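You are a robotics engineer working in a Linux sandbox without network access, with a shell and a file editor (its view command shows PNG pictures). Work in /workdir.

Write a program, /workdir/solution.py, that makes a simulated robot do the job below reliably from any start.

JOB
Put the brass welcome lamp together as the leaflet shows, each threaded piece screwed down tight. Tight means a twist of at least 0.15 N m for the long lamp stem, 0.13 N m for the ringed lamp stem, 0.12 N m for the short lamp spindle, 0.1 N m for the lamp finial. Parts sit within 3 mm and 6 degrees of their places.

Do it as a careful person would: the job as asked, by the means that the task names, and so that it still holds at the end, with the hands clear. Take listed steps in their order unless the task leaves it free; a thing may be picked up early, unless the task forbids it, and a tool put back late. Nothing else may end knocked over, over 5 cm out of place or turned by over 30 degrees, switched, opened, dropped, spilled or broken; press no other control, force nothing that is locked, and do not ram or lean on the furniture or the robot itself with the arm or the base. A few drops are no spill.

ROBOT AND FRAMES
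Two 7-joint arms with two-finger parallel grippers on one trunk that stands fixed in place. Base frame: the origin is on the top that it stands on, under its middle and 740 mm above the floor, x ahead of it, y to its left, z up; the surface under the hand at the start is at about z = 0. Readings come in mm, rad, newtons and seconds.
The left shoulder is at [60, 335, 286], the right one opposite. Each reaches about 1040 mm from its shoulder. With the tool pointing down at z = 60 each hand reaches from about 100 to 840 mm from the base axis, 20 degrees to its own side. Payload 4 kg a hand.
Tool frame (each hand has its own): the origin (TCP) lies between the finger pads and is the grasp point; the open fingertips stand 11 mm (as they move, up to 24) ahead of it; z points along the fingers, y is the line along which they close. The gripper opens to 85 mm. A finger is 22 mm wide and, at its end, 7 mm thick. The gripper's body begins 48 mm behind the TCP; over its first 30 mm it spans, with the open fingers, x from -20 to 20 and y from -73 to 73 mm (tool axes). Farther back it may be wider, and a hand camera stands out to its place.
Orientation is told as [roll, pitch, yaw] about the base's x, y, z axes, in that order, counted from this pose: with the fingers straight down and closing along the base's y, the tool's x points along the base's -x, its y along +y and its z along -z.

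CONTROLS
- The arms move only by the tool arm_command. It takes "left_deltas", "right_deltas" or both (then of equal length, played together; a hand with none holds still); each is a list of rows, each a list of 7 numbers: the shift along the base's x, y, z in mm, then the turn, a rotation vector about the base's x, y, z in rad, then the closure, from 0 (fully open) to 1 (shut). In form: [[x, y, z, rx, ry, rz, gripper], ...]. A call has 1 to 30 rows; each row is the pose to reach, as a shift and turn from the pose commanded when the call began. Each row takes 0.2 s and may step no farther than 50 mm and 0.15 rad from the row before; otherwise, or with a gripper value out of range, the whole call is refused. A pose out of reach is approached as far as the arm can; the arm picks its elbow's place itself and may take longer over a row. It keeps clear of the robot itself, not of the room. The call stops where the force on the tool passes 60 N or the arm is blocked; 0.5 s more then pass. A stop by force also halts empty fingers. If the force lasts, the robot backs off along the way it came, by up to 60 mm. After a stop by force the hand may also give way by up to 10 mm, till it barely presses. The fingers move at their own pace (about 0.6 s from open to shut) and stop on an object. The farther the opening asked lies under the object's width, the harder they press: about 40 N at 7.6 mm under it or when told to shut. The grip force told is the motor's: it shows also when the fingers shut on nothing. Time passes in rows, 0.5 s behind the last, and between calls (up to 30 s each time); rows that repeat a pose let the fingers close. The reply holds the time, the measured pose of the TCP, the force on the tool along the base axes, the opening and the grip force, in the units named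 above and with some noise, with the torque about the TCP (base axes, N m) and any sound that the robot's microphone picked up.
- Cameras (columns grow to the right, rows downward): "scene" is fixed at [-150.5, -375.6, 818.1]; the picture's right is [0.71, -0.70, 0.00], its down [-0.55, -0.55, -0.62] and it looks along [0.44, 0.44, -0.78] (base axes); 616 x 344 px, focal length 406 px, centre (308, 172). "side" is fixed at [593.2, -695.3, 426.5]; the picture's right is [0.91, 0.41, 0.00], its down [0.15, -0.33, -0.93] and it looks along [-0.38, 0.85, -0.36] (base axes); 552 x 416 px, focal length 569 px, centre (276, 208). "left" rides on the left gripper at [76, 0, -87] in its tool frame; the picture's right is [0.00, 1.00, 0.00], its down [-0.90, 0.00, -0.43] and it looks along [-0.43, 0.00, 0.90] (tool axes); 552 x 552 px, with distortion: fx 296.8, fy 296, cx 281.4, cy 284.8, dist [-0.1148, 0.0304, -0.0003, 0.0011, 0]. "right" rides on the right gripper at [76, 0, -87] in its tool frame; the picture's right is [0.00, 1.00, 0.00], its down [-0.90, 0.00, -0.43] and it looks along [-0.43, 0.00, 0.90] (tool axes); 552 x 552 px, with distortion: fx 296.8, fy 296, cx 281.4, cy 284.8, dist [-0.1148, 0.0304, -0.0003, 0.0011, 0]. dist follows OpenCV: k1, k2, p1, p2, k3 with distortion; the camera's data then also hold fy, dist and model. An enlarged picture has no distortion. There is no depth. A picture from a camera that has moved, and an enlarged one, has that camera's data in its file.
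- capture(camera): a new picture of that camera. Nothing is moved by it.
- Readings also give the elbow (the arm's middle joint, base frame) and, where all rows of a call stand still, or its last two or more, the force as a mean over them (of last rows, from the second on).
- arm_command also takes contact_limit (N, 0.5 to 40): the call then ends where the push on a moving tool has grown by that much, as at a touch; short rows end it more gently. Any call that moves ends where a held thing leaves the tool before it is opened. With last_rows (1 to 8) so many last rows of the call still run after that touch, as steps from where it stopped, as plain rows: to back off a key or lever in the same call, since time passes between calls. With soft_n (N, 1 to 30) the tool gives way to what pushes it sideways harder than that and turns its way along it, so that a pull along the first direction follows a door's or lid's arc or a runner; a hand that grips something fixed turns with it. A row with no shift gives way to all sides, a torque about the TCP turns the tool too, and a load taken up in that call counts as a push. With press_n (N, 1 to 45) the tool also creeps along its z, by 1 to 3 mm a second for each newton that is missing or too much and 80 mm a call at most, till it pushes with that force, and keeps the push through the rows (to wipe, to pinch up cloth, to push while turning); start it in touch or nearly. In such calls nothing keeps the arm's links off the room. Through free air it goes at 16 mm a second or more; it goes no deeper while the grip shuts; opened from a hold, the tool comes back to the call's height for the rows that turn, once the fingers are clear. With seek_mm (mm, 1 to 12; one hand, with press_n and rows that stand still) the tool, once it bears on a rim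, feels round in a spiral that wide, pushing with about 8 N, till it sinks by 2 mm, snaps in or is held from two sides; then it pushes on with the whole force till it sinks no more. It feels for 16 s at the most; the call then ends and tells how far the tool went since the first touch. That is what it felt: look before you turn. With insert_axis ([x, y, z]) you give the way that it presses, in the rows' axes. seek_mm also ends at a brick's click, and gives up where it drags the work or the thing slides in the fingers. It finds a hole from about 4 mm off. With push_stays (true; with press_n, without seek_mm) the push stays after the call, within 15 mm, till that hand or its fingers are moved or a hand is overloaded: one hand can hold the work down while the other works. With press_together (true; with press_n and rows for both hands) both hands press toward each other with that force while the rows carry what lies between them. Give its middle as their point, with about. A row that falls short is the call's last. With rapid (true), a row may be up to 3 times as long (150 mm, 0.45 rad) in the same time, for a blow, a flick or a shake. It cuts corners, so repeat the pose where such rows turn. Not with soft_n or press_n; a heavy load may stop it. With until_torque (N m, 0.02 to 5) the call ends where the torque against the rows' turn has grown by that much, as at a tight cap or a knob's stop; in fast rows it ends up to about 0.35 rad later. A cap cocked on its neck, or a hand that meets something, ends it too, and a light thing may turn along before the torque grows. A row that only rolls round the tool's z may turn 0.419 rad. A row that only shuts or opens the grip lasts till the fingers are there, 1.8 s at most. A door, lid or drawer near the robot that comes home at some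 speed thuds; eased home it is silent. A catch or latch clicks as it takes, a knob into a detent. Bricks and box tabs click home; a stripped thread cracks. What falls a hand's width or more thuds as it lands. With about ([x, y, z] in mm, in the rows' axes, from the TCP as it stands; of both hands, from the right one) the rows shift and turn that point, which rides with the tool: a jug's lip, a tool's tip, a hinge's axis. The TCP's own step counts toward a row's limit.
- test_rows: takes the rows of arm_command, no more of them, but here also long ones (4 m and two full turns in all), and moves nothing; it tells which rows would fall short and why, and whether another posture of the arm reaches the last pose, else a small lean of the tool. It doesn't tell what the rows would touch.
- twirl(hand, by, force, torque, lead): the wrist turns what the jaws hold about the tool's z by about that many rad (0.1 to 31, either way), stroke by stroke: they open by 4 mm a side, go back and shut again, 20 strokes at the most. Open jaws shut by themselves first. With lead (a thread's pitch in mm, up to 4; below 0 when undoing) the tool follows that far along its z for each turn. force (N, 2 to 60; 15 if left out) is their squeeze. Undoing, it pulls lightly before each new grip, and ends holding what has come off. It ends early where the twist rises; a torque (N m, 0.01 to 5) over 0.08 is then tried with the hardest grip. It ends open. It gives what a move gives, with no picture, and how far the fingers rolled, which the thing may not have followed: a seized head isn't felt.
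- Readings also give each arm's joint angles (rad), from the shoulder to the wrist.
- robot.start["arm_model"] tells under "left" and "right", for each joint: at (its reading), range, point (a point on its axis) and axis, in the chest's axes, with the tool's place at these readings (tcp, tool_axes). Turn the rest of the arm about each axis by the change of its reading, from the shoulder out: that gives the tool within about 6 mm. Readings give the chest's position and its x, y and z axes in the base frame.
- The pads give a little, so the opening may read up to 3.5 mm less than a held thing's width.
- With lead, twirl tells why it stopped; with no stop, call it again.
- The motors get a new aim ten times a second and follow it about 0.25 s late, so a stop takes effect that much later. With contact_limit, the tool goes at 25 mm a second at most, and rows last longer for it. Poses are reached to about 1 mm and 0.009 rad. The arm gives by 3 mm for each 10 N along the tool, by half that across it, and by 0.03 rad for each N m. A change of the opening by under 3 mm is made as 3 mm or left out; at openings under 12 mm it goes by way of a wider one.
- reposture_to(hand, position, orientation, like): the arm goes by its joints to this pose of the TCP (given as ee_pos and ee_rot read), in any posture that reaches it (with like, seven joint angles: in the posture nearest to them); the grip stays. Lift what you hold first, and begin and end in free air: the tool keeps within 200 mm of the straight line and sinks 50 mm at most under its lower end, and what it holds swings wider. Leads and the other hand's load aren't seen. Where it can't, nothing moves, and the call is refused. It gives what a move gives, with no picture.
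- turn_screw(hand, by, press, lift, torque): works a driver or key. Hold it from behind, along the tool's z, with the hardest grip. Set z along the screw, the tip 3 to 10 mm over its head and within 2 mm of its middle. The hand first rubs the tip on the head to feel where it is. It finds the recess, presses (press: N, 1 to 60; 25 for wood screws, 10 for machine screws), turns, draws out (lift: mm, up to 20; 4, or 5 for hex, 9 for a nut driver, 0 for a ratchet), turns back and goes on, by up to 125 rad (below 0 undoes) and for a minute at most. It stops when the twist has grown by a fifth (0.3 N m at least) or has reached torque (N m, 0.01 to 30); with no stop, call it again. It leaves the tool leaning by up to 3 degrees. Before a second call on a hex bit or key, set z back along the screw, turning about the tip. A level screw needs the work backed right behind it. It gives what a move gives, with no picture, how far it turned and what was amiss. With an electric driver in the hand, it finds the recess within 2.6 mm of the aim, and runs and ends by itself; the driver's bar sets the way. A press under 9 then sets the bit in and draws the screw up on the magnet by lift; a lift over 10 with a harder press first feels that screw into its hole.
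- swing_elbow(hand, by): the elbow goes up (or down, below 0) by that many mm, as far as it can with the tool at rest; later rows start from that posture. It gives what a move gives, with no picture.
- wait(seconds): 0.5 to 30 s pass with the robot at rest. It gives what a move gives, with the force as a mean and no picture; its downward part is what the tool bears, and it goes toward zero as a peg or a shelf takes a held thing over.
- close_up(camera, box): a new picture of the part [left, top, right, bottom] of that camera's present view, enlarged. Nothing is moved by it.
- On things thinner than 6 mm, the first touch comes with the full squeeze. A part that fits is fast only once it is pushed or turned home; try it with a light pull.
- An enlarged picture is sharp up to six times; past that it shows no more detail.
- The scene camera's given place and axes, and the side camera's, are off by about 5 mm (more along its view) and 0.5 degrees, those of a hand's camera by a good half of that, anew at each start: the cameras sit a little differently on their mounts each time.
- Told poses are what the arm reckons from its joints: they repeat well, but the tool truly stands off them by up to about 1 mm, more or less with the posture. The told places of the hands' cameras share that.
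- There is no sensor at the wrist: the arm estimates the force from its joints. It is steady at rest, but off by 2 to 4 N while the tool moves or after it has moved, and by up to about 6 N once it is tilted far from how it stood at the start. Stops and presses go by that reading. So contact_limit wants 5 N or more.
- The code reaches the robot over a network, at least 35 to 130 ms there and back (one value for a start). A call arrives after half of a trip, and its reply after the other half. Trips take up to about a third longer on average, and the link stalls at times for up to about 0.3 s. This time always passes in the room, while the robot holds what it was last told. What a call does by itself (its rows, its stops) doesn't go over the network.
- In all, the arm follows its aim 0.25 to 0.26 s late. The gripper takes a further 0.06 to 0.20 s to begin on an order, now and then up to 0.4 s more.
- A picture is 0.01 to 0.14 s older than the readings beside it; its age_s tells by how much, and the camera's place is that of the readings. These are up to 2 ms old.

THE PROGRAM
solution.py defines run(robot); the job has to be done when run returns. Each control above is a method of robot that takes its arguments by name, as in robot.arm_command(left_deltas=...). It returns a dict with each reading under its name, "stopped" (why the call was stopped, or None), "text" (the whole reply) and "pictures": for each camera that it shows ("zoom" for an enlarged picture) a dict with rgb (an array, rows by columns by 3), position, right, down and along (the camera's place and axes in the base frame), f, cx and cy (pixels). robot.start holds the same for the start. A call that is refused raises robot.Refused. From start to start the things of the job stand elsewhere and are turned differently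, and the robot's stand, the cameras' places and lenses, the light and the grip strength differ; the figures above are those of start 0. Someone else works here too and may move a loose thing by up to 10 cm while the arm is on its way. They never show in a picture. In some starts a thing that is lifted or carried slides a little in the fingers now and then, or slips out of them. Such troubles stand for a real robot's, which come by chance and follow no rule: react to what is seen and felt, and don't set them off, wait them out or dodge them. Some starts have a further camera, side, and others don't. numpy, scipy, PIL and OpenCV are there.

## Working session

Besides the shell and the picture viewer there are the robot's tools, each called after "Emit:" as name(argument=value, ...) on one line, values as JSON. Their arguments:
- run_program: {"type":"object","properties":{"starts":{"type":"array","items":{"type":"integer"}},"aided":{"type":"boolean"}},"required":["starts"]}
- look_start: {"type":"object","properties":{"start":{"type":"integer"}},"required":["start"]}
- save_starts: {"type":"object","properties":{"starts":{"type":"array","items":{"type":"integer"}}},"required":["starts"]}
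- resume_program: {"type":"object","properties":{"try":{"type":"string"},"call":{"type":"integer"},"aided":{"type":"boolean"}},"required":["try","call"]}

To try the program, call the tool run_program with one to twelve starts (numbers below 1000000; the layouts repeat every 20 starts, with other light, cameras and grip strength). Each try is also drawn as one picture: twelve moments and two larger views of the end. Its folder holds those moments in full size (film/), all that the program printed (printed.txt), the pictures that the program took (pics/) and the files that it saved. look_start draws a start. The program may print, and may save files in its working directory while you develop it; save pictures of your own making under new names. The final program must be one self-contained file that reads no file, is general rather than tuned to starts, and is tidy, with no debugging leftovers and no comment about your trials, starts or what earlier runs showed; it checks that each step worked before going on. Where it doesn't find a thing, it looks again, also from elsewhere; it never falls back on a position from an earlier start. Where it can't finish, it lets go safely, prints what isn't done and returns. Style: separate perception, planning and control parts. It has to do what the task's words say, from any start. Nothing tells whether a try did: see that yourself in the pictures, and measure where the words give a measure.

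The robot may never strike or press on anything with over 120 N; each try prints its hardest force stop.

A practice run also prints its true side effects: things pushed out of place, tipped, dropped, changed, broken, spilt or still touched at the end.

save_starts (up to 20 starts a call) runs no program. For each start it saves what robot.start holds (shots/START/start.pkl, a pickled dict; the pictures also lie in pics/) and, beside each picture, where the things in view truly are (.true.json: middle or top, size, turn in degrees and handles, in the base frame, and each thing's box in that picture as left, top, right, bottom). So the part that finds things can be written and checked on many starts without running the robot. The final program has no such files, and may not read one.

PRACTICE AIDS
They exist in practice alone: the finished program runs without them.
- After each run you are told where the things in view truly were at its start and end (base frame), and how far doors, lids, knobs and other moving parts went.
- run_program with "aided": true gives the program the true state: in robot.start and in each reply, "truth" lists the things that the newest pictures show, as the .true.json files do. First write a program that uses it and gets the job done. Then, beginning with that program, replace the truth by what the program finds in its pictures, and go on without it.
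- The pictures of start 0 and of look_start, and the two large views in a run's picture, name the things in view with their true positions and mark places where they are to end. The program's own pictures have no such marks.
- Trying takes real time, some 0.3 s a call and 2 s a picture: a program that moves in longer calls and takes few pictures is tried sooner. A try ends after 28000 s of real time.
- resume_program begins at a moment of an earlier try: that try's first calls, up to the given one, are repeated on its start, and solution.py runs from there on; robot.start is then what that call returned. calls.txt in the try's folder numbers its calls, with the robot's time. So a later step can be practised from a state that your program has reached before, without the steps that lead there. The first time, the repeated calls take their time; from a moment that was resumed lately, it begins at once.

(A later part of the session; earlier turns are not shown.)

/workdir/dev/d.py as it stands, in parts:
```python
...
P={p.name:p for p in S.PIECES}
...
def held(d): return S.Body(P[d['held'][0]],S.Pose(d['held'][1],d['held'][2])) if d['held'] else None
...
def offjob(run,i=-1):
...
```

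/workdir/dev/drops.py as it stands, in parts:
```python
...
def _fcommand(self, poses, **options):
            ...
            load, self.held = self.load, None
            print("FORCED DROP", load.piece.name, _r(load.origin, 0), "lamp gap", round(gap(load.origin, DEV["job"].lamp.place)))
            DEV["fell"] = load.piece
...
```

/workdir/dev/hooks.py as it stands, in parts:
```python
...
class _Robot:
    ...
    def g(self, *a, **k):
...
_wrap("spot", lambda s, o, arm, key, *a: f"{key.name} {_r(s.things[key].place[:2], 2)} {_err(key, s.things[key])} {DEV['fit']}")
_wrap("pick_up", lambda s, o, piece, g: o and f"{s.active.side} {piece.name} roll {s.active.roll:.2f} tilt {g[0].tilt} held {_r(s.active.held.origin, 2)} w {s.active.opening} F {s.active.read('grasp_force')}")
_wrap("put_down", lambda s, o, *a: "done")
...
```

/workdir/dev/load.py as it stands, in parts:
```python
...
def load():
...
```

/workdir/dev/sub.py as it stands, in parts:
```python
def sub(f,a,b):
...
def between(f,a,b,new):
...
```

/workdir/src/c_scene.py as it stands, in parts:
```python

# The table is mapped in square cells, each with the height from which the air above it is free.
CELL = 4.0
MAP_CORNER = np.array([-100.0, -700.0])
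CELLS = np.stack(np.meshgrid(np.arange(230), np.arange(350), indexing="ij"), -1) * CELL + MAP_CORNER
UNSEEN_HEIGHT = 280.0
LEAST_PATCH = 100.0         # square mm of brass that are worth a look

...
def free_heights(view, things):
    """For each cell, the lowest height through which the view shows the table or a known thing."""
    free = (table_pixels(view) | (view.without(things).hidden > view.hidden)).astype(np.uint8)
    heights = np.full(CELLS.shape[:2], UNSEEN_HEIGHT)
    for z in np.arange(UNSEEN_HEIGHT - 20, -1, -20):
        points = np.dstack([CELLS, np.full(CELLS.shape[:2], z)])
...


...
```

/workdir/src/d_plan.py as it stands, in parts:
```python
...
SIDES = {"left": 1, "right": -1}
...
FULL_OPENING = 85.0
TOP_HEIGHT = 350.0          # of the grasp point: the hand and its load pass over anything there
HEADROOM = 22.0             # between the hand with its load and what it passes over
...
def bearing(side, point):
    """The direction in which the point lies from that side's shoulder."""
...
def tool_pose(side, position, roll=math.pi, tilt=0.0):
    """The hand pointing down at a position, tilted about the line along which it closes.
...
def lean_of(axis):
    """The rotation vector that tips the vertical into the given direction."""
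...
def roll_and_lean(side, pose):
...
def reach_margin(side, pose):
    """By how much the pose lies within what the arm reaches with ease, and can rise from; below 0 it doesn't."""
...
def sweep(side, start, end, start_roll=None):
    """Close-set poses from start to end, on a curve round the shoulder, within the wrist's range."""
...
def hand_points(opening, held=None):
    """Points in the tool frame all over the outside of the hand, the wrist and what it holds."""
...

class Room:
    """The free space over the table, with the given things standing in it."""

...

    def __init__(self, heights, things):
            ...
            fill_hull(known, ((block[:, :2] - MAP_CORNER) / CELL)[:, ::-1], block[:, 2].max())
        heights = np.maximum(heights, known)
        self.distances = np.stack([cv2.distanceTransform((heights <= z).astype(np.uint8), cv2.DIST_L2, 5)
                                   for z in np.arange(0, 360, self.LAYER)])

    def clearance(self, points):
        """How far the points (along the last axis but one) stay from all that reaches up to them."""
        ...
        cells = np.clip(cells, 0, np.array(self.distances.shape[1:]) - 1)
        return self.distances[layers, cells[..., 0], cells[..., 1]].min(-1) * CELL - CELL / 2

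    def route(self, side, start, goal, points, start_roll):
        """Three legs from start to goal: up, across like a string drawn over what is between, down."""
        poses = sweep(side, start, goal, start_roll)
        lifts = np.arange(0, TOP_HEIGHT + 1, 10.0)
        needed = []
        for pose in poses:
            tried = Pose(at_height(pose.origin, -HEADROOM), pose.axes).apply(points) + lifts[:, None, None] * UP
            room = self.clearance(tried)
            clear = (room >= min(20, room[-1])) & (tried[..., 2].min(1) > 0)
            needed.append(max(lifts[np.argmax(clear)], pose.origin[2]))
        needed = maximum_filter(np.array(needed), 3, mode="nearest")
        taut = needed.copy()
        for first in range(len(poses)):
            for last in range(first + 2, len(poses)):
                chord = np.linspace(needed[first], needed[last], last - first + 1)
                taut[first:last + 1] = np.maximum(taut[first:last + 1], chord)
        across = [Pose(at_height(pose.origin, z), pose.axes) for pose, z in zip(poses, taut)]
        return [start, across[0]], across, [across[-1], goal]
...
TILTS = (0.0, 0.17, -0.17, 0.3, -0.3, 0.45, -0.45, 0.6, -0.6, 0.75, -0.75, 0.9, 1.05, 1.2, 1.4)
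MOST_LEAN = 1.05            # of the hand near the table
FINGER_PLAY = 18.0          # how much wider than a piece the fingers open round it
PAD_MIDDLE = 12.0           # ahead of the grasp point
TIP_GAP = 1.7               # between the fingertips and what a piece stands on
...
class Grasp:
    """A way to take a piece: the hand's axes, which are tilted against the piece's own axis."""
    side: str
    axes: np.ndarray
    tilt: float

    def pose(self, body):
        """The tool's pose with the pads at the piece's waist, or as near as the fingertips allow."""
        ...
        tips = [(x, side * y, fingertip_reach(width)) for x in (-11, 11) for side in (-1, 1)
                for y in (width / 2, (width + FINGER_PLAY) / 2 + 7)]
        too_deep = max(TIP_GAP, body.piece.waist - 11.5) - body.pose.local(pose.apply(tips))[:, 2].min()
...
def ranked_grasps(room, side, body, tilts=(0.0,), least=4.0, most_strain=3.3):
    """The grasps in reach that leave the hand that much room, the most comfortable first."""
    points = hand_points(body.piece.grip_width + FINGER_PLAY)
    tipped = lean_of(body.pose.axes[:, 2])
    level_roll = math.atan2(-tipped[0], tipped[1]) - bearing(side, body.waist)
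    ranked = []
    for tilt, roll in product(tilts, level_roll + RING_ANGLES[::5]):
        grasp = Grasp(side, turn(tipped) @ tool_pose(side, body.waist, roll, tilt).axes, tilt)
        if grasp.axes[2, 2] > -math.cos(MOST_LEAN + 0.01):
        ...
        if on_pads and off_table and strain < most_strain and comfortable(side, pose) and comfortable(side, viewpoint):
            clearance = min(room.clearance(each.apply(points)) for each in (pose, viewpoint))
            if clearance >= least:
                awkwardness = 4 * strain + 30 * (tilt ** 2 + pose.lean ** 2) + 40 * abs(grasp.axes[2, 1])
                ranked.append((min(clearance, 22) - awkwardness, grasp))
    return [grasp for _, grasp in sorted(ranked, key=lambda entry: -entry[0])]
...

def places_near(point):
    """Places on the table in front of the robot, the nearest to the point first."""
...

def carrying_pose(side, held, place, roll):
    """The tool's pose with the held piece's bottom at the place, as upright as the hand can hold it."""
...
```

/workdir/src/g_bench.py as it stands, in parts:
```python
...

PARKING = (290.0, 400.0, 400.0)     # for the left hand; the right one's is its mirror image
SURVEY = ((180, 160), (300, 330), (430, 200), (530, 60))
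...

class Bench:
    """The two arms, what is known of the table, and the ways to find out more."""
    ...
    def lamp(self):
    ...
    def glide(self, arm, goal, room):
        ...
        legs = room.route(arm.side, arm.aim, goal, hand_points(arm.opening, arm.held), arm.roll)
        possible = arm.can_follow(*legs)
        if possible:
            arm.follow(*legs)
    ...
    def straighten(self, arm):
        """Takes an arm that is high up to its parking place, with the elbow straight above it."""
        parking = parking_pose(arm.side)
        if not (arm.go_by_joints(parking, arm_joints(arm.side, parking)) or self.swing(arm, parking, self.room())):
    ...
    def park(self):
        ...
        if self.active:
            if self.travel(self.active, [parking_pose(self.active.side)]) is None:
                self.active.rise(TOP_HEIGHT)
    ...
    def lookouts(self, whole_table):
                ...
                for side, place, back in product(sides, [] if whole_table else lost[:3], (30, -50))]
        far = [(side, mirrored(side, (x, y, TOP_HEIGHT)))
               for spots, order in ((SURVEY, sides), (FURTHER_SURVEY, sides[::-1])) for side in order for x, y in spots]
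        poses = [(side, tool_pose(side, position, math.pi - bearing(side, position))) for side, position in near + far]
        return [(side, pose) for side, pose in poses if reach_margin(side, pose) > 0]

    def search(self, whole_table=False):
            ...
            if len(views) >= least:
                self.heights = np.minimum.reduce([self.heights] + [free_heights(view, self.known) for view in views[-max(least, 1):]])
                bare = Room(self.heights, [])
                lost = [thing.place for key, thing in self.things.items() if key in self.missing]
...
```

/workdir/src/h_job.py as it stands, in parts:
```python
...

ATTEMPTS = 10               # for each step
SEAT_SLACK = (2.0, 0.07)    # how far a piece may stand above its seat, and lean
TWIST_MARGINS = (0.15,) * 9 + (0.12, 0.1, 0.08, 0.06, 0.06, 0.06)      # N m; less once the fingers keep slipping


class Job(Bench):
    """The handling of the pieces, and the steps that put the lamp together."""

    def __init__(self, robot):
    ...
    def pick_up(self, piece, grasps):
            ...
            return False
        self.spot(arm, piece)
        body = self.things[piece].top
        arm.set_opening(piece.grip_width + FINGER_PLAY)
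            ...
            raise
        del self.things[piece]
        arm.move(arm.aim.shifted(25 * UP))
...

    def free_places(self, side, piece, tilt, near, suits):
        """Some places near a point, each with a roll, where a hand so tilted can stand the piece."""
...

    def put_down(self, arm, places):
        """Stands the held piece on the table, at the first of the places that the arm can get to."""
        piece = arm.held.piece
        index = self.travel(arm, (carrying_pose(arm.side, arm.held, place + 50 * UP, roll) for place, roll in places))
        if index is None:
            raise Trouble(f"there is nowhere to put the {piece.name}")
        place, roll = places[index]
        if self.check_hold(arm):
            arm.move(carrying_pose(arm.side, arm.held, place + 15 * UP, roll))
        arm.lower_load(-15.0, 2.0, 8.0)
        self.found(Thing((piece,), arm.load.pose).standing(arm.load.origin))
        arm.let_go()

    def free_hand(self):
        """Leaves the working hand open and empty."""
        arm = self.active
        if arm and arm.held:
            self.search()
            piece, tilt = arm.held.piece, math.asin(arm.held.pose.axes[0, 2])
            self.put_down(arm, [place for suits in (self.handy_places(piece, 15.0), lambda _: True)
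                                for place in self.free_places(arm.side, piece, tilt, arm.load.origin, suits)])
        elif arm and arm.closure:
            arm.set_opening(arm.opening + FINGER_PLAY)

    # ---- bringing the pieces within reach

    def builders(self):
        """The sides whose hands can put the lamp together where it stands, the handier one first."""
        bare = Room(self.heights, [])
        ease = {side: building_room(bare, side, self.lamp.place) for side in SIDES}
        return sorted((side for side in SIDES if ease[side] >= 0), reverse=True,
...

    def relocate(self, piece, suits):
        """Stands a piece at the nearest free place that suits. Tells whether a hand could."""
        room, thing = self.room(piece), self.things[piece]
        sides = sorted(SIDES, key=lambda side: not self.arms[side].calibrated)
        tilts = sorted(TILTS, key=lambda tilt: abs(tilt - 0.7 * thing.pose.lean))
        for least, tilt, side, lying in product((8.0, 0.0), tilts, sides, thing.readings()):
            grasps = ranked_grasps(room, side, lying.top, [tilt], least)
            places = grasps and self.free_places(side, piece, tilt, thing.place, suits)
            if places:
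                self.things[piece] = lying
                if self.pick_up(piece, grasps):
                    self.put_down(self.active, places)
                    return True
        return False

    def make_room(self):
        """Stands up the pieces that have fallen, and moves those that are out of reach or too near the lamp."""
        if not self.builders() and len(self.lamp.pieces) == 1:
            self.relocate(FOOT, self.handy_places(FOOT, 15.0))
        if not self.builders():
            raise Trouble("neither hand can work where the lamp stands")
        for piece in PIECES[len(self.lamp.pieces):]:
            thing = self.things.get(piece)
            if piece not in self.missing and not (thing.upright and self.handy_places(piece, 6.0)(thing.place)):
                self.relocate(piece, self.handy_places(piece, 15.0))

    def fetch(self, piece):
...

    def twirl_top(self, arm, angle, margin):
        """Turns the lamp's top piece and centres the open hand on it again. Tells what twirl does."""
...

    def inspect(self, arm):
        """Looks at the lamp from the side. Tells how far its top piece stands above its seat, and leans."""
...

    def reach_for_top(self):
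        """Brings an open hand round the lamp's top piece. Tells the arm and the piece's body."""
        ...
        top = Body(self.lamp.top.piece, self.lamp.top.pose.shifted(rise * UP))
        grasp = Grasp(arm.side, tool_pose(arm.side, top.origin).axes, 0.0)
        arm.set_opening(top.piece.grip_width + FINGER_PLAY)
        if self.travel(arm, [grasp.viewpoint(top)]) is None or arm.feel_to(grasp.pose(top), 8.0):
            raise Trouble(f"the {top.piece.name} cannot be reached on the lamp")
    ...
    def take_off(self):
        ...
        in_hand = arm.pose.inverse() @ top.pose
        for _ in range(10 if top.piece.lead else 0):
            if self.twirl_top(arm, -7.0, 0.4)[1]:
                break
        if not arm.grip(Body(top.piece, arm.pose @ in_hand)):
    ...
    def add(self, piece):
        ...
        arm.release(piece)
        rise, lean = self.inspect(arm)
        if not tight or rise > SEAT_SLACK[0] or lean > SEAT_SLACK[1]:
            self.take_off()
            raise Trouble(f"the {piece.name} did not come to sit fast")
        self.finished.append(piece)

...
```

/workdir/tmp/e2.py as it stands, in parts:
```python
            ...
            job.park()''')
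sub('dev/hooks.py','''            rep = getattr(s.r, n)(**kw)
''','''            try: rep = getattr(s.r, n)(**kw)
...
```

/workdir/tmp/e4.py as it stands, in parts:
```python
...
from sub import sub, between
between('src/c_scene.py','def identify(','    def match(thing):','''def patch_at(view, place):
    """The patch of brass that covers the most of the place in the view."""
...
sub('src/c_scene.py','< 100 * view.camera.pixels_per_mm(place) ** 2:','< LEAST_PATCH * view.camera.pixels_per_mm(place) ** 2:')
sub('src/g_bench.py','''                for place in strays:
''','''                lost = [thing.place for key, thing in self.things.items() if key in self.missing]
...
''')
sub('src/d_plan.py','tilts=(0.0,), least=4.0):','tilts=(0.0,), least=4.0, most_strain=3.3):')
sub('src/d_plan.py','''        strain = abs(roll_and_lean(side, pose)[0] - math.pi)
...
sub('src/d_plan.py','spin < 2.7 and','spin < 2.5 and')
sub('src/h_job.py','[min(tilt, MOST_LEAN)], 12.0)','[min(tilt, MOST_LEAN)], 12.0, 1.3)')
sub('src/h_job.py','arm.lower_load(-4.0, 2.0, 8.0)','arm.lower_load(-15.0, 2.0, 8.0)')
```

```bash
cd /workdir; cp -r src src_bak_0915; cat > tmp/e1.py <<'E'
import sys; sys.path.insert(0,'dev')
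from sub import *
# --- walls
sub('src/c_scene.py','''# The table is mapped in square cells, each with the height from which the air above it is free.
''','''# The table is mapped in square cells, each with the height from which the air above it is free.
# Where it hasn't been seen, something tall may stand on it or, out beside the robot, a wall.
''')
sub('src/c_scene.py','''UNSEEN_HEIGHT = 280.0
''','''TALLEST = 280.0
UNSEEN = np.where(np.abs(CELLS[..., 1]) < 450, TALLEST, 1000.0)
''')
sub('src/c_scene.py','''    heights = np.full(CELLS.shape[:2], UNSEEN_HEIGHT)
    for z in np.arange(UNSEEN_HEIGHT - 20, -1, -20):''','''    heights = UNSEEN.copy()
    for z in np.arange(TALLEST - 20, -1, -20):''')
sub('src/g_bench.py','np.full(CELLS.shape[:2], UNSEEN_HEIGHT)','UNSEEN')
sub('src/d_plan.py','''        heights = np.maximum(heights, known)
        self.distances = np.stack([cv2.distanceTransform((heights <= z).astype(np.uint8), cv2.DIST_L2, 5)
                                   for z in np.arange(0, 360, self.LAYER)])
''','''        heights = np.maximum(heights, known)
        self.distances = np.stack([signed_distances(heights <= z) for z in np.arange(0, 360, self.LAYER)])
''')
sub('src/d_plan.py','''class Room:
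''','''def signed_distances(free):
    """For each cell of the map, how far it lies within the free cells; below 0 outside them."""
    inside, outside = (cv2.distanceTransform(cells.astype(np.uint8), cv2.DIST_L2, 5) for cells in (free, ~free))
    return CELL * np.where(free, inside - 0.5, 0.5 - outside)


class Room:
''')
sub('src/d_plan.py',".min(-1) * CELL - CELL / 2",".min(-1)")
sub('src/d_plan.py','''        """Three legs from start to goal: up, across like a string drawn over what is between, down."""
        poses = sweep(side, start, goal, start_roll)
        lifts = np.arange(0, TOP_HEIGHT + 1, 10.0)
        needed = []
        for pose in poses:
            tried = Pose(at_height(pose.origin, -HEADROOM), pose.axes).apply(points) + lifts[:, None, None] * UP
            room = self.clearance(tried)
            clear = (room >= min(20, room[-1])) & (tried[..., 2].min(1) > 0)
            needed.append(max(lifts[np.argmax(clear)], pose.origin[2]))
''','''        """Three legs from start to goal: up, across like a string drawn over what is between, down.

        There are none where a wall is in the way.
        """
        poses = sweep(side, start, goal, start_roll)
        lifts = np.arange(0, TOP_HEIGHT + 1, 10.0)
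        needed, room_on_top = [], []
        for pose in poses:
            tried = Pose(at_height(pose.origin, -HEADROOM), pose.axes).apply(points) + lifts[:, None, None] * UP
            room = self.clearance(tried)
            clear = (room >= min(20, room[-1])) & (tried[..., 2].min(1) > 0)
            needed.append(max(lifts[np.argmax(clear)], pose.origin[2]))
            room_on_top.append(room[-1])
        if min(room_on_top) < min(room_on_top[0], 0):
            return []
''')
sub('src/g_bench.py','''        possible = arm.can_follow(*legs)
''','''        possible = bool(legs) and arm.can_follow(*legs)
''')
between('src/g_bench.py','PARKING = ','class Bench','''SURVEY = ((180, 160), (300, 330), (430, 200), (530, 60))       # for the left hand; mirrored for the right one
FURTHER_SURVEY = ((300, 40), (200, -40), (420, -20), (480, 360), (230, 450), (300, 180))


''')
sub('src/d_plan.py','''def places_near(point):''','''def parking_pose(room, side):
    """Where a hand waits: high up, and as far out to its side as there is room."""
    poses = [tool_pose(side, (290, SIDES[side] * y, 400)) for y in (400, 365, 330)]
    return next((pose for pose in poses if room.clearance(pose.apply(hand_points(FULL_OPENING))) > 50), poses[-1])


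def places_near(point):''')
sub('src/g_bench.py','parking = parking_pose(arm.side)','parking = parking_pose(self.room(), arm.side)')
sub('src/g_bench.py','[parking_pose(self.active.side)]','[parking_pose(self.room(), self.active.side)]')
sub('src/g_bench.py','''        far = [(side, mirrored(side, (x, y, TOP_HEIGHT)))
''','''        far = [(side, (x, SIDES[side] * y, TOP_HEIGHT))
''')
sub('src/g_bench.py','''        poses = [(side, tool_pose(side, position, math.pi - bearing(side, position))) for side, position in near + far]
        return [(side, pose) for side, pose in poses if reach_margin(side, pose) > 0]
''','''        for side, position in near + far:
            pose = tool_pose(side, position, math.pi - bearing(side, position))
            if reach_margin(side, pose) > 0 and self.room().clearance(pose.apply(hand_points(FULL_OPENING))) > 25:
                yield side, pose
''')
sub('src/g_bench.py','''                self.heights = np.minimum.reduce([self.heights] + [free_heights(view, self.known) for view in views[-max(least, 1):]])
''','''                for view in views if len(views) == least else [wide]:
                    self.heights = np.minimum(self.heights, free_heights(view, self.known))
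''')
# --- grasps with their own opening, crosswise holds
sub('src/d_plan.py','''MOST_LEAN = 1.05            # of the hand near the table
FINGER_PLAY = 18.0          # how much wider than a piece the fingers open round it
''','''CROSSWISE = 1.57            # the tilt at which a lying piece is taken from straight above; it can't be stood up so
MOST_LEAN = 1.05            # of the hand near the table
FINGER_PLAY = 18.0          # how much wider than a piece the fingers open round it
NARROW_PLAY = 8.0           # the same where there is little room
''')
sub('src/d_plan.py','''    axes: np.ndarray
    tilt: float

''','''    axes: np.ndarray
    opening: float

''')
sub('src/d_plan.py','for y in (width / 2, (width + FINGER_PLAY) / 2 + 7)]','for y in (width / 2, self.opening / 2 + 7)]')
sub('src/d_plan.py','''    """The grasps in reach that leave the hand that much room, the most comfortable first."""
    points = hand_points(body.piece.grip_width + FINGER_PLAY)
''','''    """The grasps in reach that leave the hand that much room, the most comfortable first.

    The map errs on the safe side, so a hand that feels its way may do with a little less than none.
    """
    opening = body.piece.grip_width + (FINGER_PLAY if least >= 0 else NARROW_PLAY)
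    points = hand_points(opening)
''')
sub('src/d_plan.py','roll, tilt).axes, tilt)','roll, tilt).axes, opening)')
sub('src/d_plan.py','''            clearance = min(room.clearance(each.apply(points)) for each in (pose, viewpoint))
            if clearance >= least:
''','''            clearance, on_the_way = (room.clearance(each.apply(points)) for each in (pose, viewpoint))
            if clearance >= least and on_the_way >= max(least, 0):
''')
sub('src/d_plan.py','ranked.append((min(clearance, 22) - awkwardness, grasp))','ranked.append((min(clearance, on_the_way, 22) - awkwardness, grasp))')
between('src/d_plan.py','def carrying_pose',None,'''def tilt_of(held):
    """The hand's tilt against the piece that it holds."""
    return math.atan2(held.pose.axes[0, 2], -held.pose.axes[2, 2])


def crosswise(held):
    return abs(tilt_of(held)) > CROSSWISE - 0.08


def carrying_pose(side, held, place, roll):
    """The tool's pose with the held piece over the place: as upright as it can be held, or lying if crosswise."""
    axes = tool_pose(side, place, roll).axes
    if crosswise(held):
        return Pose(place + held.piece.radius * UP - axes @ held.waist, axes)
    lean = lean_of(axes @ held.pose.axes[:, 2])
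    axes = turn(-lean * MOST_LEAN / max(np.linalg.norm(lean), MOST_LEAN)) @ axes
    return Pose(place - axes @ held.origin, axes)


def standing_places(room, side, piece, tilt, near, suits):
    """Some places near a point, each with a roll, where a hand so tilted can stand the piece."""
    def candidates():
        for place in places_near(near):
            if room.clearance(place[None]) > piece.radius + 25 and suits(place):
                body = Body(piece, Pose(place))
                for grasp in ranked_grasps(room, side, body, [min(tilt, MOST_LEAN)], 12.0, 1.3)[:1]:
                    yield place, roll_and_lean(side, grasp.pose(body))[0]

    return list(islice(candidates(), 0, 60, 3))


def lying_places(room, side, held, near):
    """Some places near a point, each with a roll, where a piece laid down crosswise can then be stood up."""
    def candidates():
        for place, roll in product(places_near(near), (math.pi - 1.4, math.pi + 1.4)):
            pose = carrying_pose(side, held, place, roll)
            roomy = comfortable(side, pose) and room.clearance(pose.apply(points)) > 30
            if roomy and ranked_grasps(room, side, Body(held.piece, pose @ held.pose), [0.9], 20.0):
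                yield place, roll

    points = hand_points(FULL_OPENING, held)
    return list(islice(candidates(), 0, 30, 3))
''')
# --- job
between('src/h_job.py','ATTEMPTS = 10','class Job','''ATTEMPTS = 10               # for each step
SEAT_SLACK = (2.0, 0.07)    # how far a piece may stand above its seat, and lean
TWIST_MARGINS = (0.15, 0.11, 0.08)      # N m over what counts as tight; the lesser ones where the fingers slip
STROKE = 3.1                # of the wrist in screwing; a longer one would swing the elbow out
STROKES = 20                # more than any thread takes


''')
s=open('src/h_job.py').read()
a=s.index('        self.spot(arm, piece)\n'); b=s.index('        del self.things[piece]')
s=s[:a]+s[a:b].replace('piece.grip_width + FINGER_PLAY','grasp.opening')+s[b:]
open('src/h_job.py','w').write(s)
between('src/h_job.py','    def free_places','    # ---- bringing','''    def put_down(self, arm, places):
        """Sets the held piece on the table, at the first of the places that the arm can get to."""
        piece = arm.held.piece
        index = self.travel(arm, (carrying_pose(arm.side, arm.held, place + 50 * UP, roll) for place, roll in places))
        if index is None:
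            raise Trouble(f"there is nowhere to put the {piece.name}")
        place, roll = places[index]
        if self.check_hold(arm):
            arm.move(carrying_pose(arm.side, arm.held, place + 15 * UP, roll))
        arm.lower_load(-15.0, 2.0, 8.0)
        thing = Thing((piece,), arm.load.pose)
        self.found(thing if crosswise(arm.held) else thing.standing(thing.place))
        arm.let_go()

    def free_hand(self):
        """Leaves the working hand open and empty."""
        arm = self.active
        if arm and arm.held:
            self.search()
            room, piece, near = self.room(), arm.held.piece, arm.load.origin
            if crosswise(arm.held):
                places = lying_places(room, arm.side, arm.held, near)
            else:
                places = [place for suits in (self.handy_places(piece, 15.0), lambda _: True)
                          for place in standing_places(room, arm.side, piece, tilt_of(arm.held), near, suits)]
            self.put_down(arm, places)
        elif arm and arm.closure:
            arm.set_opening(arm.opening + FINGER_PLAY)

''')
between('src/h_job.py','    def relocate','    def make_room','''    def relocate(self, piece, suits):
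        """Stands a piece at the nearest free place that suits. Tells whether a hand could."""
        room, thing = self.room(piece), self.things[piece]
        sides = sorted(SIDES, key=lambda side: not self.arms[side].calibrated)
        tilts = sorted(TILTS, key=lambda tilt: abs(tilt - 0.7 * thing.pose.lean))
        for least, tilt, side, lying in product(GRASP_ROOMS, tilts, sides, thing.readings()):
            grasps = ranked_grasps(room, side, lying.top, [tilt], least)
            places = grasps and standing_places(room, side, piece, tilt, thing.place, suits)
            if places:
                self.things[piece] = lying
                if self.pick_up(piece, grasps):
                    self.put_down(self.active, places)
                    return True
        return False

    def lay_aside(self, piece):
        """Lays a fallen piece where there is room to stand it up. Tells whether a hand could."""
        room, body = self.room(piece), self.things[piece].top
        for least, side in product(GRASP_ROOMS, SIDES):
            if self.pick_up(piece, ranked_grasps(room, side, body, (CROSSWISE, -CROSSWISE), least)):
                self.free_hand()
                return True
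        return False

''')
sub('src/h_job.py','''            if piece not in self.missing and not (thing.upright and self.handy_places(piece, 6.0)(thing.place)):
                self.relocate(piece, self.handy_places(piece, 15.0))
''','''            if piece in self.missing or (thing.upright and self.handy_places(piece, 6.0)(thing.place)):
                continue
            handy = self.handy_places(piece, 15.0)
            if not self.relocate(piece, handy) and not thing.upright and self.lay_aside(piece):
                self.relocate(piece, handy)
''')
sub('src/h_job.py','''STROKES = 20                # more than any thread takes
''','''STROKES = 20                # more than any thread takes
GRASP_ROOMS = (8.0, 0.0, -4.0)          # for the hand round a piece, from ample to the least
''')
between('src/h_job.py','    def twirl_top','    def inspect','''    def stroke(self, arm, angle, margin):
        """Turns the lamp's top piece by one stroke. Tells how far the fingers rolled and why they stopped.

        An open hand is first centred on the piece and wound back, such that the elbow swings inward.
        """
        piece = self.lamp.pieces[-1]
        if arm.held:
            angle /= 2
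        else:
            roll = math.pi + 0.75 * SIDES[arm.side] + angle / 2
            wound = tool_pose(arm.side, at_height(self.lamp.place, arm.aim.origin[2]), roll)
            arm.follow(sweep(arm.side, arm.aim, wound, arm.roll))
        rolled, stopped = arm.twirl(angle, piece.lead, piece.twist + margin)
        print("DEV twirl", rolled, stopped or None, np.round(arm.pose.origin - self.lamp.top.origin, 1), np.round(roll_and_lean(arm.side, arm.pose)[1], 3), round(arm.roll, 2), arm.joints[[2, 4]], arm.opening)
        return rolled, stopped

    def tighten(self, arm):
        """Screws the top piece down. Tells whether it then bears the torque anew without turning on."""
        margins = list(TWIST_MARGINS)
        for _ in range(STROKES):
            rolled, stopped = self.stroke(arm, STROKE, margins[0])
            if "torque asked" in stopped and rolled < 0.1:
                return True
            if "slip" in stopped:
                margins = margins[1:] or margins
            elif stopped and "twist" not in stopped:
                break
        return False

''')
sub('src/h_job.py','''        grasp = Grasp(arm.side, tool_pose(arm.side, top.origin).axes, 0.0)
        arm.set_opening(top.piece.grip_width + FINGER_PLAY)
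''','''        grasp = Grasp(arm.side, tool_pose(arm.side, top.origin).axes, top.piece.grip_width + FINGER_PLAY)
        arm.set_opening(grasp.opening)
''')
sub('src/h_job.py','''        for _ in range(10 if top.piece.lead else 0):
            if self.twirl_top(arm, -7.0, 0.4)[1]:
''','''        for _ in range(STROKES if top.piece.lead else 0):
            if self.stroke(arm, -STROKE, 0.4)[1]:
''')
sub('src/h_job.py','''        rise, lean = self.inspect(arm)
        if not tight or rise > SEAT_SLACK[0] or lean > SEAT_SLACK[1]:
            self.take_off()
            raise Trouble(f"the {piece.name} did not come to sit fast")
''','''        if not tight:
            raise Trouble(f"the {piece.name} is not tight yet")
        if not self.seated(arm) and not self.seated(arm):
            self.take_off()
            raise Trouble(f"the {piece.name} did not come to sit on its seat")
''')
sub('src/h_job.py','''    def reach_for_top(self):''','''    def seated(self, arm):
        rise, lean = self.inspect(arm)
        return rise <= SEAT_SLACK[0] and lean <= SEAT_SLACK[1]

    def reach_for_top(self):''')
sub('dev/hooks.py','tilt {g[0].tilt}','tilt {round(tilt_of(s.active.held), 1) + 0}')
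E
python3 tmp/e1.py && python3 dev/build.py dev/hooks.py; cat dev/load.py; cat > tmp/t1.py <<'E'
import sys; sys.path.insert(0,'dev')
from d import *
j,D=offjob('020_start33')
p=P['lamp finial']; t=j.things[p]
room=j.room(p)
for least in (0,-4,-8,-12):
  for side in S.SIDES:
    for tilt in list(S.TILTS)+[1.57,-1.57]:
        r=S.ranked_grasps(room,side,t.top,[tilt],least)
        if r: print(least,side,tilt,[(round(room.clearance(g.pose(t.top).apply(S.hand_points(g.opening))),1),round(g.pose(t.top).lean,2)) for g in r])
E
python3 tmp/t1.py
```

```text
1867 lines
import glob,types,sys
def load():
    src=''.join(open(f).read() for f in sorted(glob.glob('/workdir/src/[a-y]_*.py')))
    open('/workdir/tmp/_joined.py','w').write(src)
    m=types.ModuleType('S'); sys.modules['S']=m
    exec(compile(src,'/workdir/tmp/_joined.py','exec'),m.__dict__); return m
-12 left -1.57 [(np.float32(-9.2), 0.27)]
-12 right 1.57 [(np.float32(-9.2), 0.27)]
-12 right -1.57 [(np.float32(-9.2), 0.27)]
```

```bash
cd /workdir; for f in $(grep -l "FORCED DROP" runs/*/printed.txt); do echo "$f drops $(grep -c 'FORCED DROP' $f) lying $(grep 'FELL' $f | grep -vc 'axis \[0.0, 0.0, 1.0\]\|ON LAMP') $(grep -h 'Setback' $f | grep -v slipped | sed 's/Setback: the //' | sort | uniq -c | sort -rn | head -2 | cut -c5-60 | tr '\n' ';') $(tail -1 $f)"; done; grep -h "FORCED DROP" runs/01[67]*/printed.txt | sed 's/FORCED DROP//' | head -30 | tr '\n' ';'; grep -h -B0 "slipped\|left the tool" runs/020_*/printed.txt | cut -c1-150
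```

```text
runs/017_start20/printed.txt drops 7 lying 0   7 lamp finial was out of reach;  1 short lamp spindle has shifted in the hand; END 1430.7 small lamp collar
runs/017_start21/printed.txt drops 3 lying 0   8 wide lamp collar cannot be stood up;  1 wide lamp collar is not on the lamp; END 863.2 long lamp stem
runs/017_start22/printed.txt drops 1 lying 0   8 ringed lamp stem is not found;  1 ringed lamp stem is not on the lamp; END 2246.9 wide lamp collar
runs/017_start23/printed.txt drops 2 lying 0  10 lamp foot is not where it was; END 769.0 lamp drip dish
runs/017_start24/printed.txt drops 6 lying 0   2 left arm stopped on its way: stopped in row 23 (left;  1 long lamp stem or something near it is in the finger; END 1409.9 lamp finial
runs/017_start25/printed.txt drops 1 lying 0   8 lamp drip dish was out of reach;  1 lamp drip dish is not on the lamp; END 395.3 lamp foot
runs/017_start26/printed.txt drops 2 lying 1   9 long lamp stem cannot be stood up; END 409.9 lamp drip dish
runs/017_start27/printed.txt drops 5 lying 1  END 1227.9 lamp finial
runs/017_start28/printed.txt drops 2 lying 1   8 long lamp stem cannot be stood up;  1 ringed lamp stem is not where it was; END 411.4 lamp drip dish
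runs/017_start29/printed.txt drops 3 lying 1  10 ringed lamp stem cannot be stood up;  1 lamp foot is not where it was; END 825.3 wide lamp collar
 lamp drip dish [290.0, 28.0, 70.0] lamp gap 0; long lamp stem [378.0, 73.0, 80.0] lamp gap 98; wide lamp collar [252.0, 20.0, 160.0] lamp gap 38; lamp oil bowl [188.0, -25.0, 215.0] lamp gap 115; short lamp spindle [225.0, 196.0, 105.0] lamp gap 180; small lamp collar [166.0, -49.0, 167.0] lamp gap 145; lamp finial [290.0, 27.0, 273.0] lamp gap 1; lamp drip dish [259.0, 183.0, 70.0] lamp gap 0; long lamp stem [258.0, 183.0, 63.0] lamp gap 1; wide lamp collar [259.0, 186.0, 161.0] lamp gap 0; ringed lamp stem [296.0, -69.0, 141.0] lamp gap 0; lamp drip dish [202.0, -38.0, 90.0] lamp gap 39; long lamp stem [178.0, -7.0, 81.0] lamp gap 5; lamp drip dish [219.0, 106.0, 62.0] lamp gap 0; long lamp stem [224.0, 115.0, 89.0] lamp gap 11; ringed lamp stem [280.0, 197.0, 161.0] lamp gap 110; lamp oil bowl [220.0, 106.0, 204.0] lamp gap 1; short lamp spindle [219.0, 106.0, 213.0] lamp gap 0; small lamp collar [238.0, 140.0, 272.0] lamp gap 38; lamp drip dish [330.0, 178.0, 90.0] lamp gap 0; lamp drip dish [250.0, -18.0, 70.0] lamp gap 1; long lamp stem [122.0, -3.0, 208.0] lamp gap 129; long lamp stem [334.0, -144.0, 63.0] lamp gap 0; wide lamp collar [334.0, -144.0, 141.0] lamp gap 0; lamp oil bowl [360.0, -302.0, 123.0] lamp gap 160; short lamp spindle [268.0, -70.0, 220.0] lamp gap 99; lamp finial [408.0, -14.0, 243.0] lamp gap 149; lamp drip dish [187.0, 98.0, 112.0] lamp gap 183; long lamp stem [203.0, -92.0, 93.0] lamp gap 16; lamp drip dish [413.0, 224.0, 90.0] lamp gap 105;   [536] arm_command: stopped in row 3 (right hand): the held thing left the tool; the commanded pose is now the measured one
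Setback: the lamp oil bowl has slipped out of the hand
--
   [105] arm_command: stopped in row 8 (right hand): the held thing left the tool; the commanded pose is now the measured one
Setback: the lamp drip dish has slipped out of the hand
--
   [306] arm_command: heard: thud | stopped in row 9 (right hand): the held thing left the tool; the commanded pose is now the measured one
Setback: the wide lamp collar has slipped out of the hand
--
   [1554] arm_command: heard: thud | stopped in row 12 (right hand): the held thing left the tool; the commanded pose is now the measured one
Setback: the lamp finial has slipped out of the hand
--
   [246] arm_command: stopped in row 7 (left hand): the held thing left the tool; the commanded pose is now the measured one
Setback: the long lamp stem has slipped out of the hand
--
   [716] arm_command: stopped in row 7 (left hand): the held thing left the tool; the commanded pose is now the measured one
Setback: the lamp oil bowl has slipped out of the hand
```

Emit:
run_program(starts=[33,37,54,56,59,40,41,42,44,45,46,48])

```text
start 33: the program ran to its end; ended at 1205 s after 512 calls; force stops 0; side effects: none; picture: runs/022_start33/film.png
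truly, at the start (base frame, mm): lamp foot middle [204.0, 141.0, 30.0], turned -100.0 degrees; lamp drip dish middle [89.0, -159.0, 8.0], turned -155.0 degrees; wide lamp collar middle [190.0, -242.0, 6.0], turned 21.0 degrees; lamp oil bowl middle [389.0, -176.0, 12.0], turned 86.0 degrees; small lamp collar middle [336.0, 60.0, 6.0], turned 55.0 degrees; long lamp stem middle [423.0, 27.0, 40.0], turned 24.0 degrees; ringed lamp stem middle [256.0, 38.0, 40.0], turned -145.0 degrees; short lamp spindle middle [91.0, 86.0, 25.0], turned -109.0 degrees; lamp finial middle [235.0, -65.0, 24.0], turned 176.0 degrees; lamp leaflet middle [449.0, 204.0, 133.0], turned -46.0 degrees; bell push module middle [530.0, -304.0, 17.0], turned -45.0 degrees; switch module middle [467.0, -368.0, 17.0], turned -45.0 degrees; pilot light module middle [580.0, -354.0, 16.0], turned -45.0 degrees; cover frame middle [647.0, -286.0, 4.0], turned -45.0 degrees; switch module middle [516.0, -417.0, 17.0], turned -45.0 degrees; fuse holder module middle [629.0, -403.0, 18.0], turned -45.0 degrees
truly, at the end (base frame, mm): lamp foot middle [204.0, 141.0, 30.0], turned -101.0 degrees; lamp drip dish middle [204.0, 141.0, 43.0], turned -142.0 degrees; wide lamp collar middle [203.0, 140.0, 116.0], turned 108.0 degrees; lamp oil bowl middle [207.0, 144.0, 181.0], turned 128.0 degrees; small lamp collar middle [203.0, 141.0, 227.0], turned 34.0 degrees; long lamp stem middle [204.0, 141.0, 91.0], turned 104.0 degrees; ringed lamp stem middle [204.0, 141.0, 162.0], turned -168.0 degrees; short lamp spindle middle [204.0, 141.0, 217.0], turned 131.0 degrees; lamp finial middle [204.0, 141.0, 256.0], turned 150.0 degrees; lamp leaflet middle [449.0, 204.0, 133.0], turned -46.0 degrees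; switch module middle [467.0, -368.0, 17.0], turned -45.0 degrees; switch module middle [516.0, -417.0, 17.0], turned -45.0 degrees
                                                                                                                                                                                                                                                                                                                                                                                                                                                                                                                                                                                                                                                                                                                                                                                                                                                                                                                                                                                                                                                                                                                                                                                                                                                                                                                                                                                                                                                                                                                                                                                                                                                                                                                                                                                                                                                                                                                                                                                                                                                                                                                                                                                                                                                                                                                                                           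                                                                                                                                                                                                 .
END 1204.7 lamp finial elbows 413 355

start 37: the program ran to its end; ended at 1211 s after 496 calls; force stops 0; side effects: none; picture: runs/022_start37/film.png
truly, at the start (base frame, mm): lamp foot middle [116.0, 106.0, 30.0], turned -83.0 degrees; lamp drip dish middle [393.0, 448.0, 8.0], turned -92.0 degrees; wide lamp collar middle [238.0, -148.0, 6.0], turned 53.0 degrees; lamp oil bowl middle [422.0, -163.0, 12.0], turned 114.0 degrees; small lamp collar middle [338.0, 105.0, 6.0], turned 109.0 degrees; long lamp stem middle [370.0, 233.0, 40.0], turned 38.0 degrees; ringed lamp stem middle [413.0, 49.0, 40.0], turned 71.0 degrees; short lamp spindle middle [251.0, 171.0, 25.0], turned -137.0 degrees; lamp finial middle [259.0, 113.0, 24.0], turned -102.0 degrees; lamp leaflet middle [645.0, 124.0, 133.0], turned -94.0 degrees; bell push module middle [360.0, -290.0, 17.0], turned -90.0 degrees; switch module middle [270.0, -290.0, 17.0], turned -90.0 degrees; pilot light module middle [360.0, -360.0, 16.0], turned -90.0 degrees
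truly, at the end (base frame, mm): lamp foot middle [116.0, 106.0, 30.0], turned -83.0 degrees; lamp drip dish middle [117.0, 106.0, 43.0], turned -115.0 degrees; wide lamp collar middle [116.0, 106.0, 116.0], turned 90.0 degrees; lamp oil bowl middle [118.0, 111.0, 181.0], turned 170.0 degrees; small lamp collar middle [116.0, 106.0, 227.0], turned 159.0 degrees; long lamp stem middle [116.0, 106.0, 91.0], turned 41.0 degrees; ringed lamp stem middle [116.0, 106.0, 162.0], turned 89.0 degrees; short lamp spindle middle [116.0, 106.0, 217.0], turned -157.0 degrees; lamp finial middle [116.0, 106.0, 256.0], turned -113.0 degrees; switch module middle [270.0, -360.0, 17.0], turned -90.0 degrees; switch module middle [270.0, -430.0, 17.0], turned -90.0 degrees; pilot light module middle [360.0, -360.0, 16.0], turned -90.0 degrees; switch module middle [270.0, -290.0, 17.0], turned -90.0 degrees; fuse holder module middle [360.0, -430.0, 18.0], turned -90.0 degrees; bell push module middle [360.0, -290.0, 17.0], turned -90.0 degrees; cover frame middle [455.0, -360.0, 4.0], turned -90.0 degrees
                                                                                                                                                                                                                                                                                                                                                                                                                                                                                                                                                                                                                                                                                                                                                                                                                                                                                                                                                                                                                                                                                                                                                                                                                                                                                                                                           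                                                                                                                                                                                                                                                                                                                                                                                                                                                                                                                                                                                                                                                                                                                                                                                                                                                                                                                                                                                                                                                                                                                                                                                                                 .
END 1210.7 lamp finial elbows 462 402

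start 54: the program ran to its end; ended at 1440 s after 513 calls; force stops 0; side effects: none; picture: runs/022_start54/film.png
truly, at the start (base frame, mm): lamp foot middle [361.0, 109.0, 30.0], turned 56.0 degrees; lamp drip dish middle [128.0, 172.0, 8.0], turned 22.0 degrees; wide lamp collar middle [237.0, 5.0, 6.0], turned -178.0 degrees; lamp oil bowl middle [416.0, -422.0, 12.0], turned 63.0 degrees; small lamp collar middle [317.0, -26.0, 6.0], turned 46.0 degrees; long lamp stem middle [351.0, -98.0, 40.0], turned 43.0 degrees; ringed lamp stem middle [233.0, -243.0, 40.0], turned 90.0 degrees; short lamp spindle middle [248.0, -164.0, 25.0], turned -110.0 degrees; lamp finial middle [415.0, -258.0, 24.0], turned -109.0 degrees; lamp leaflet middle [594.0, -60.0, 133.0], turned -90.0 degrees; bell push module middle [310.0, -540.0, 17.0], turned -90.0 degrees; cover frame middle [405.0, -610.0, 4.0], turned -90.0 degrees; switch module middle [220.0, -540.0, 17.0], turned -90.0 degrees; pilot light module middle [310.0, -610.0, 16.0], turned -90.0 degrees
truly, at the end (base frame, mm): lamp foot middle [361.0, 109.0, 30.0], turned 54.0 degrees; lamp drip dish middle [361.0, 110.0, 43.0], turned -45.0 degrees; wide lamp collar middle [362.0, 110.0, 116.0], turned -158.0 degrees; lamp oil bowl middle [366.0, 112.0, 181.0], turned 124.0 degrees; small lamp collar middle [361.0, 110.0, 227.0], turned 42.0 degrees; long lamp stem middle [361.0, 109.0, 91.0], turned 30.0 degrees; ringed lamp stem middle [361.0, 109.0, 162.0], turned 99.0 degrees; short lamp spindle middle [361.0, 109.0, 217.0], turned -145.0 degrees; lamp finial middle [361.0, 109.0, 256.0], turned -91.0 degrees; bell push module middle [310.0, -540.0, 17.0], turned -90.0 degrees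; switch module middle [220.0, -540.0, 17.0], turned -90.0 degrees; pilot light module middle [310.0, -610.0, 16.0], turned -90.0 degrees; switch module middle [220.0, -610.0, 17.0], turned -90.0 degrees
                                                                                                                                                                                                                                                                                                                                                                                                                                                                                                                                                                                                                                                                                                                                                                                                                                                                                                                                                                                                                                                                                                                                                                                                                                                                                                                                                                                                                                                                                                                                                                                                                                                                                                                                                                                                                                                                                                                                                                                                                                                                                                                                                                                                                                                                                    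                                                                                                                                                                                                                                                                        .
END 1439.8 lamp finial elbows 412 533

start 56: the program ran to its end; ended at 1392 s after 546 calls; force stops 0; side effects: none; picture: runs/022_start56/film.png
truly, at the start (base frame, mm): lamp foot middle [362.0, 303.0, 30.0], turned 154.0 degrees; lamp drip dish middle [63.0, 159.0, 8.0], turned 111.0 degrees; wide lamp collar middle [386.0, 49.0, 6.0], turned -70.0 degrees; lamp oil bowl middle [319.0, -149.0, 12.0], turned -60.0 degrees; small lamp collar middle [119.0, -12.0, 6.0], turned -175.0 degrees; long lamp stem middle [195.0, 114.0, 40.0], turned -83.0 degrees; ringed lamp stem middle [277.0, 104.0, 40.0], turned 79.0 degrees; short lamp spindle middle [338.0, 427.0, 25.0], turned -83.0 degrees; lamp finial middle [323.0, 62.0, 24.0], turned -175.0 degrees; lamp leaflet middle [585.0, 167.0, 133.0], turned -92.0 degrees
truly, at the end (base frame, mm): lamp foot middle [362.0, 303.0, 30.0], turned 152.0 degrees; lamp drip dish middle [363.0, 304.0, 43.0], turned 133.0 degrees; wide lamp collar middle [362.0, 304.0, 116.0], turned -46.0 degrees; lamp oil bowl middle [362.0, 298.0, 181.0], turned -9.0 degrees; small lamp collar middle [363.0, 303.0, 227.0], turned -135.0 degrees; long lamp stem middle [362.0, 303.0, 91.0], turned -48.0 degrees; ringed lamp stem middle [362.0, 303.0, 162.0], turned -135.0 degrees; short lamp spindle middle [362.0, 303.0, 217.0], turned 171.0 degrees; lamp finial middle [362.0, 303.0, 256.0], turned -168.0 degrees; pilot light module middle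 [310.0, -410.0, 16.0], turned -90.0 degrees; bell push module middle [310.0, -340.0, 17.0], turned -90.0 degrees; switch module middle [220.0, -410.0, 17.0], turned -90.0 degrees; fuse holder module middle [310.0, -480.0, 18.0], turned -90.0 degrees; switch module middle [220.0, -340.0, 17.0], turned -90.0 degrees; switch module middle [220.0, -480.0, 17.0], turned -90.0 degrees; cover frame middle [405.0, -410.0, 4.0], turned -90.0 degrees
                                                                                                                                                                                                                                                                                                                                                                                                                                                                                                                                                                                                                                                                                                                                                                                                                                                                                                                                                                                                                                                                                                                                                                                                                                                                                                                                                                                                                                                                                                                                                                                                                                                                                                                                                                                                                                                                                                                                                                                                                                  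                                                                                                                                                                                                                                                                                                                                                                                                                                                                                                                          .
END 1391.8 lamp finial elbows 384 361

start 59: the program ran to its end; ended at 1255 s after 538 calls; force stops 0; side effects: none; picture: runs/022_start59/film.png
truly, at the start (base frame, mm): lamp foot middle [436.0, 299.0, 30.0], turned -132.0 degrees; lamp drip dish middle [204.0, -58.0, 8.0], turned -38.0 degrees; wide lamp collar middle [203.0, -219.0, 6.0], turned -5.0 degrees; lamp oil bowl middle [385.0, -150.0, 12.0], turned 81.0 degrees; small lamp collar middle [322.0, 151.0, 6.0], turned 5.0 degrees; long lamp stem middle [345.0, 63.0, 40.0], turned 109.0 degrees; ringed lamp stem middle [305.0, 337.0, 40.0], turned 85.0 degrees; short lamp spindle middle [461.0, 13.0, 25.0], turned 3.0 degrees; lamp finial middle [199.0, 133.0, 24.0], turned 37.0 degrees; lamp leaflet middle [659.0, 65.0, 133.0], turned -90.0 degrees; bell push module middle [360.0, -340.0, 17.0], turned -90.0 degrees
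truly, at the end (base frame, mm): lamp foot middle [436.0, 299.0, 30.0], turned -132.0 degrees; lamp drip dish middle [437.0, 299.0, 43.0], turned 36.0 degrees; wide lamp collar middle [437.0, 299.0, 116.0], turned 75.0 degrees; lamp oil bowl middle [440.0, 303.0, 181.0], turned 134.0 degrees; small lamp collar middle [437.0, 299.0, 227.0], turned 31.0 degrees; long lamp stem middle [436.0, 299.0, 91.0], turned 133.0 degrees; ringed lamp stem middle [436.0, 299.0, 162.0], turned 44.0 degrees; short lamp spindle middle [436.0, 299.0, 217.0], turned 10.0 degrees; lamp finial middle [436.0, 299.0, 256.0], turned 71.0 degrees; switch module middle [270.0, -410.0, 17.0], turned -90.0 degrees; switch module middle [270.0, -340.0, 17.0], turned -90.0 degrees; pilot light module middle [360.0, -410.0, 16.0], turned -90.0 degrees; switch module middle [270.0, -480.0, 17.0], turned -90.0 degrees; bell push module middle [360.0, -340.0, 17.0], turned -90.0 degrees; fuse holder module middle [360.0, -480.0, 18.0], turned -90.0 degrees; cover frame middle [455.0, -410.0, 4.0], turned -90.0 degrees
                                                                                                                                                                                                                                                                                                                                                                                                                                                                                                                                                                                                                                                                                                                                                                                                                                                                                                                                                                                                                                                                                                                                                                                                                                                                                                                                                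                                                                                                                                                                                                                                                                                                                                                                                                                                                                                                                                                                                                                                                                                                                                                                                                                                                                                                                                                                                                                                                                                                                                                                                                            .
END 1255.3 lamp finial elbows 406 410

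start 40: the program ran to its end; ended at 1167 s after 475 calls; force stops 0; side effects: none; picture: runs/022_start40/film.png
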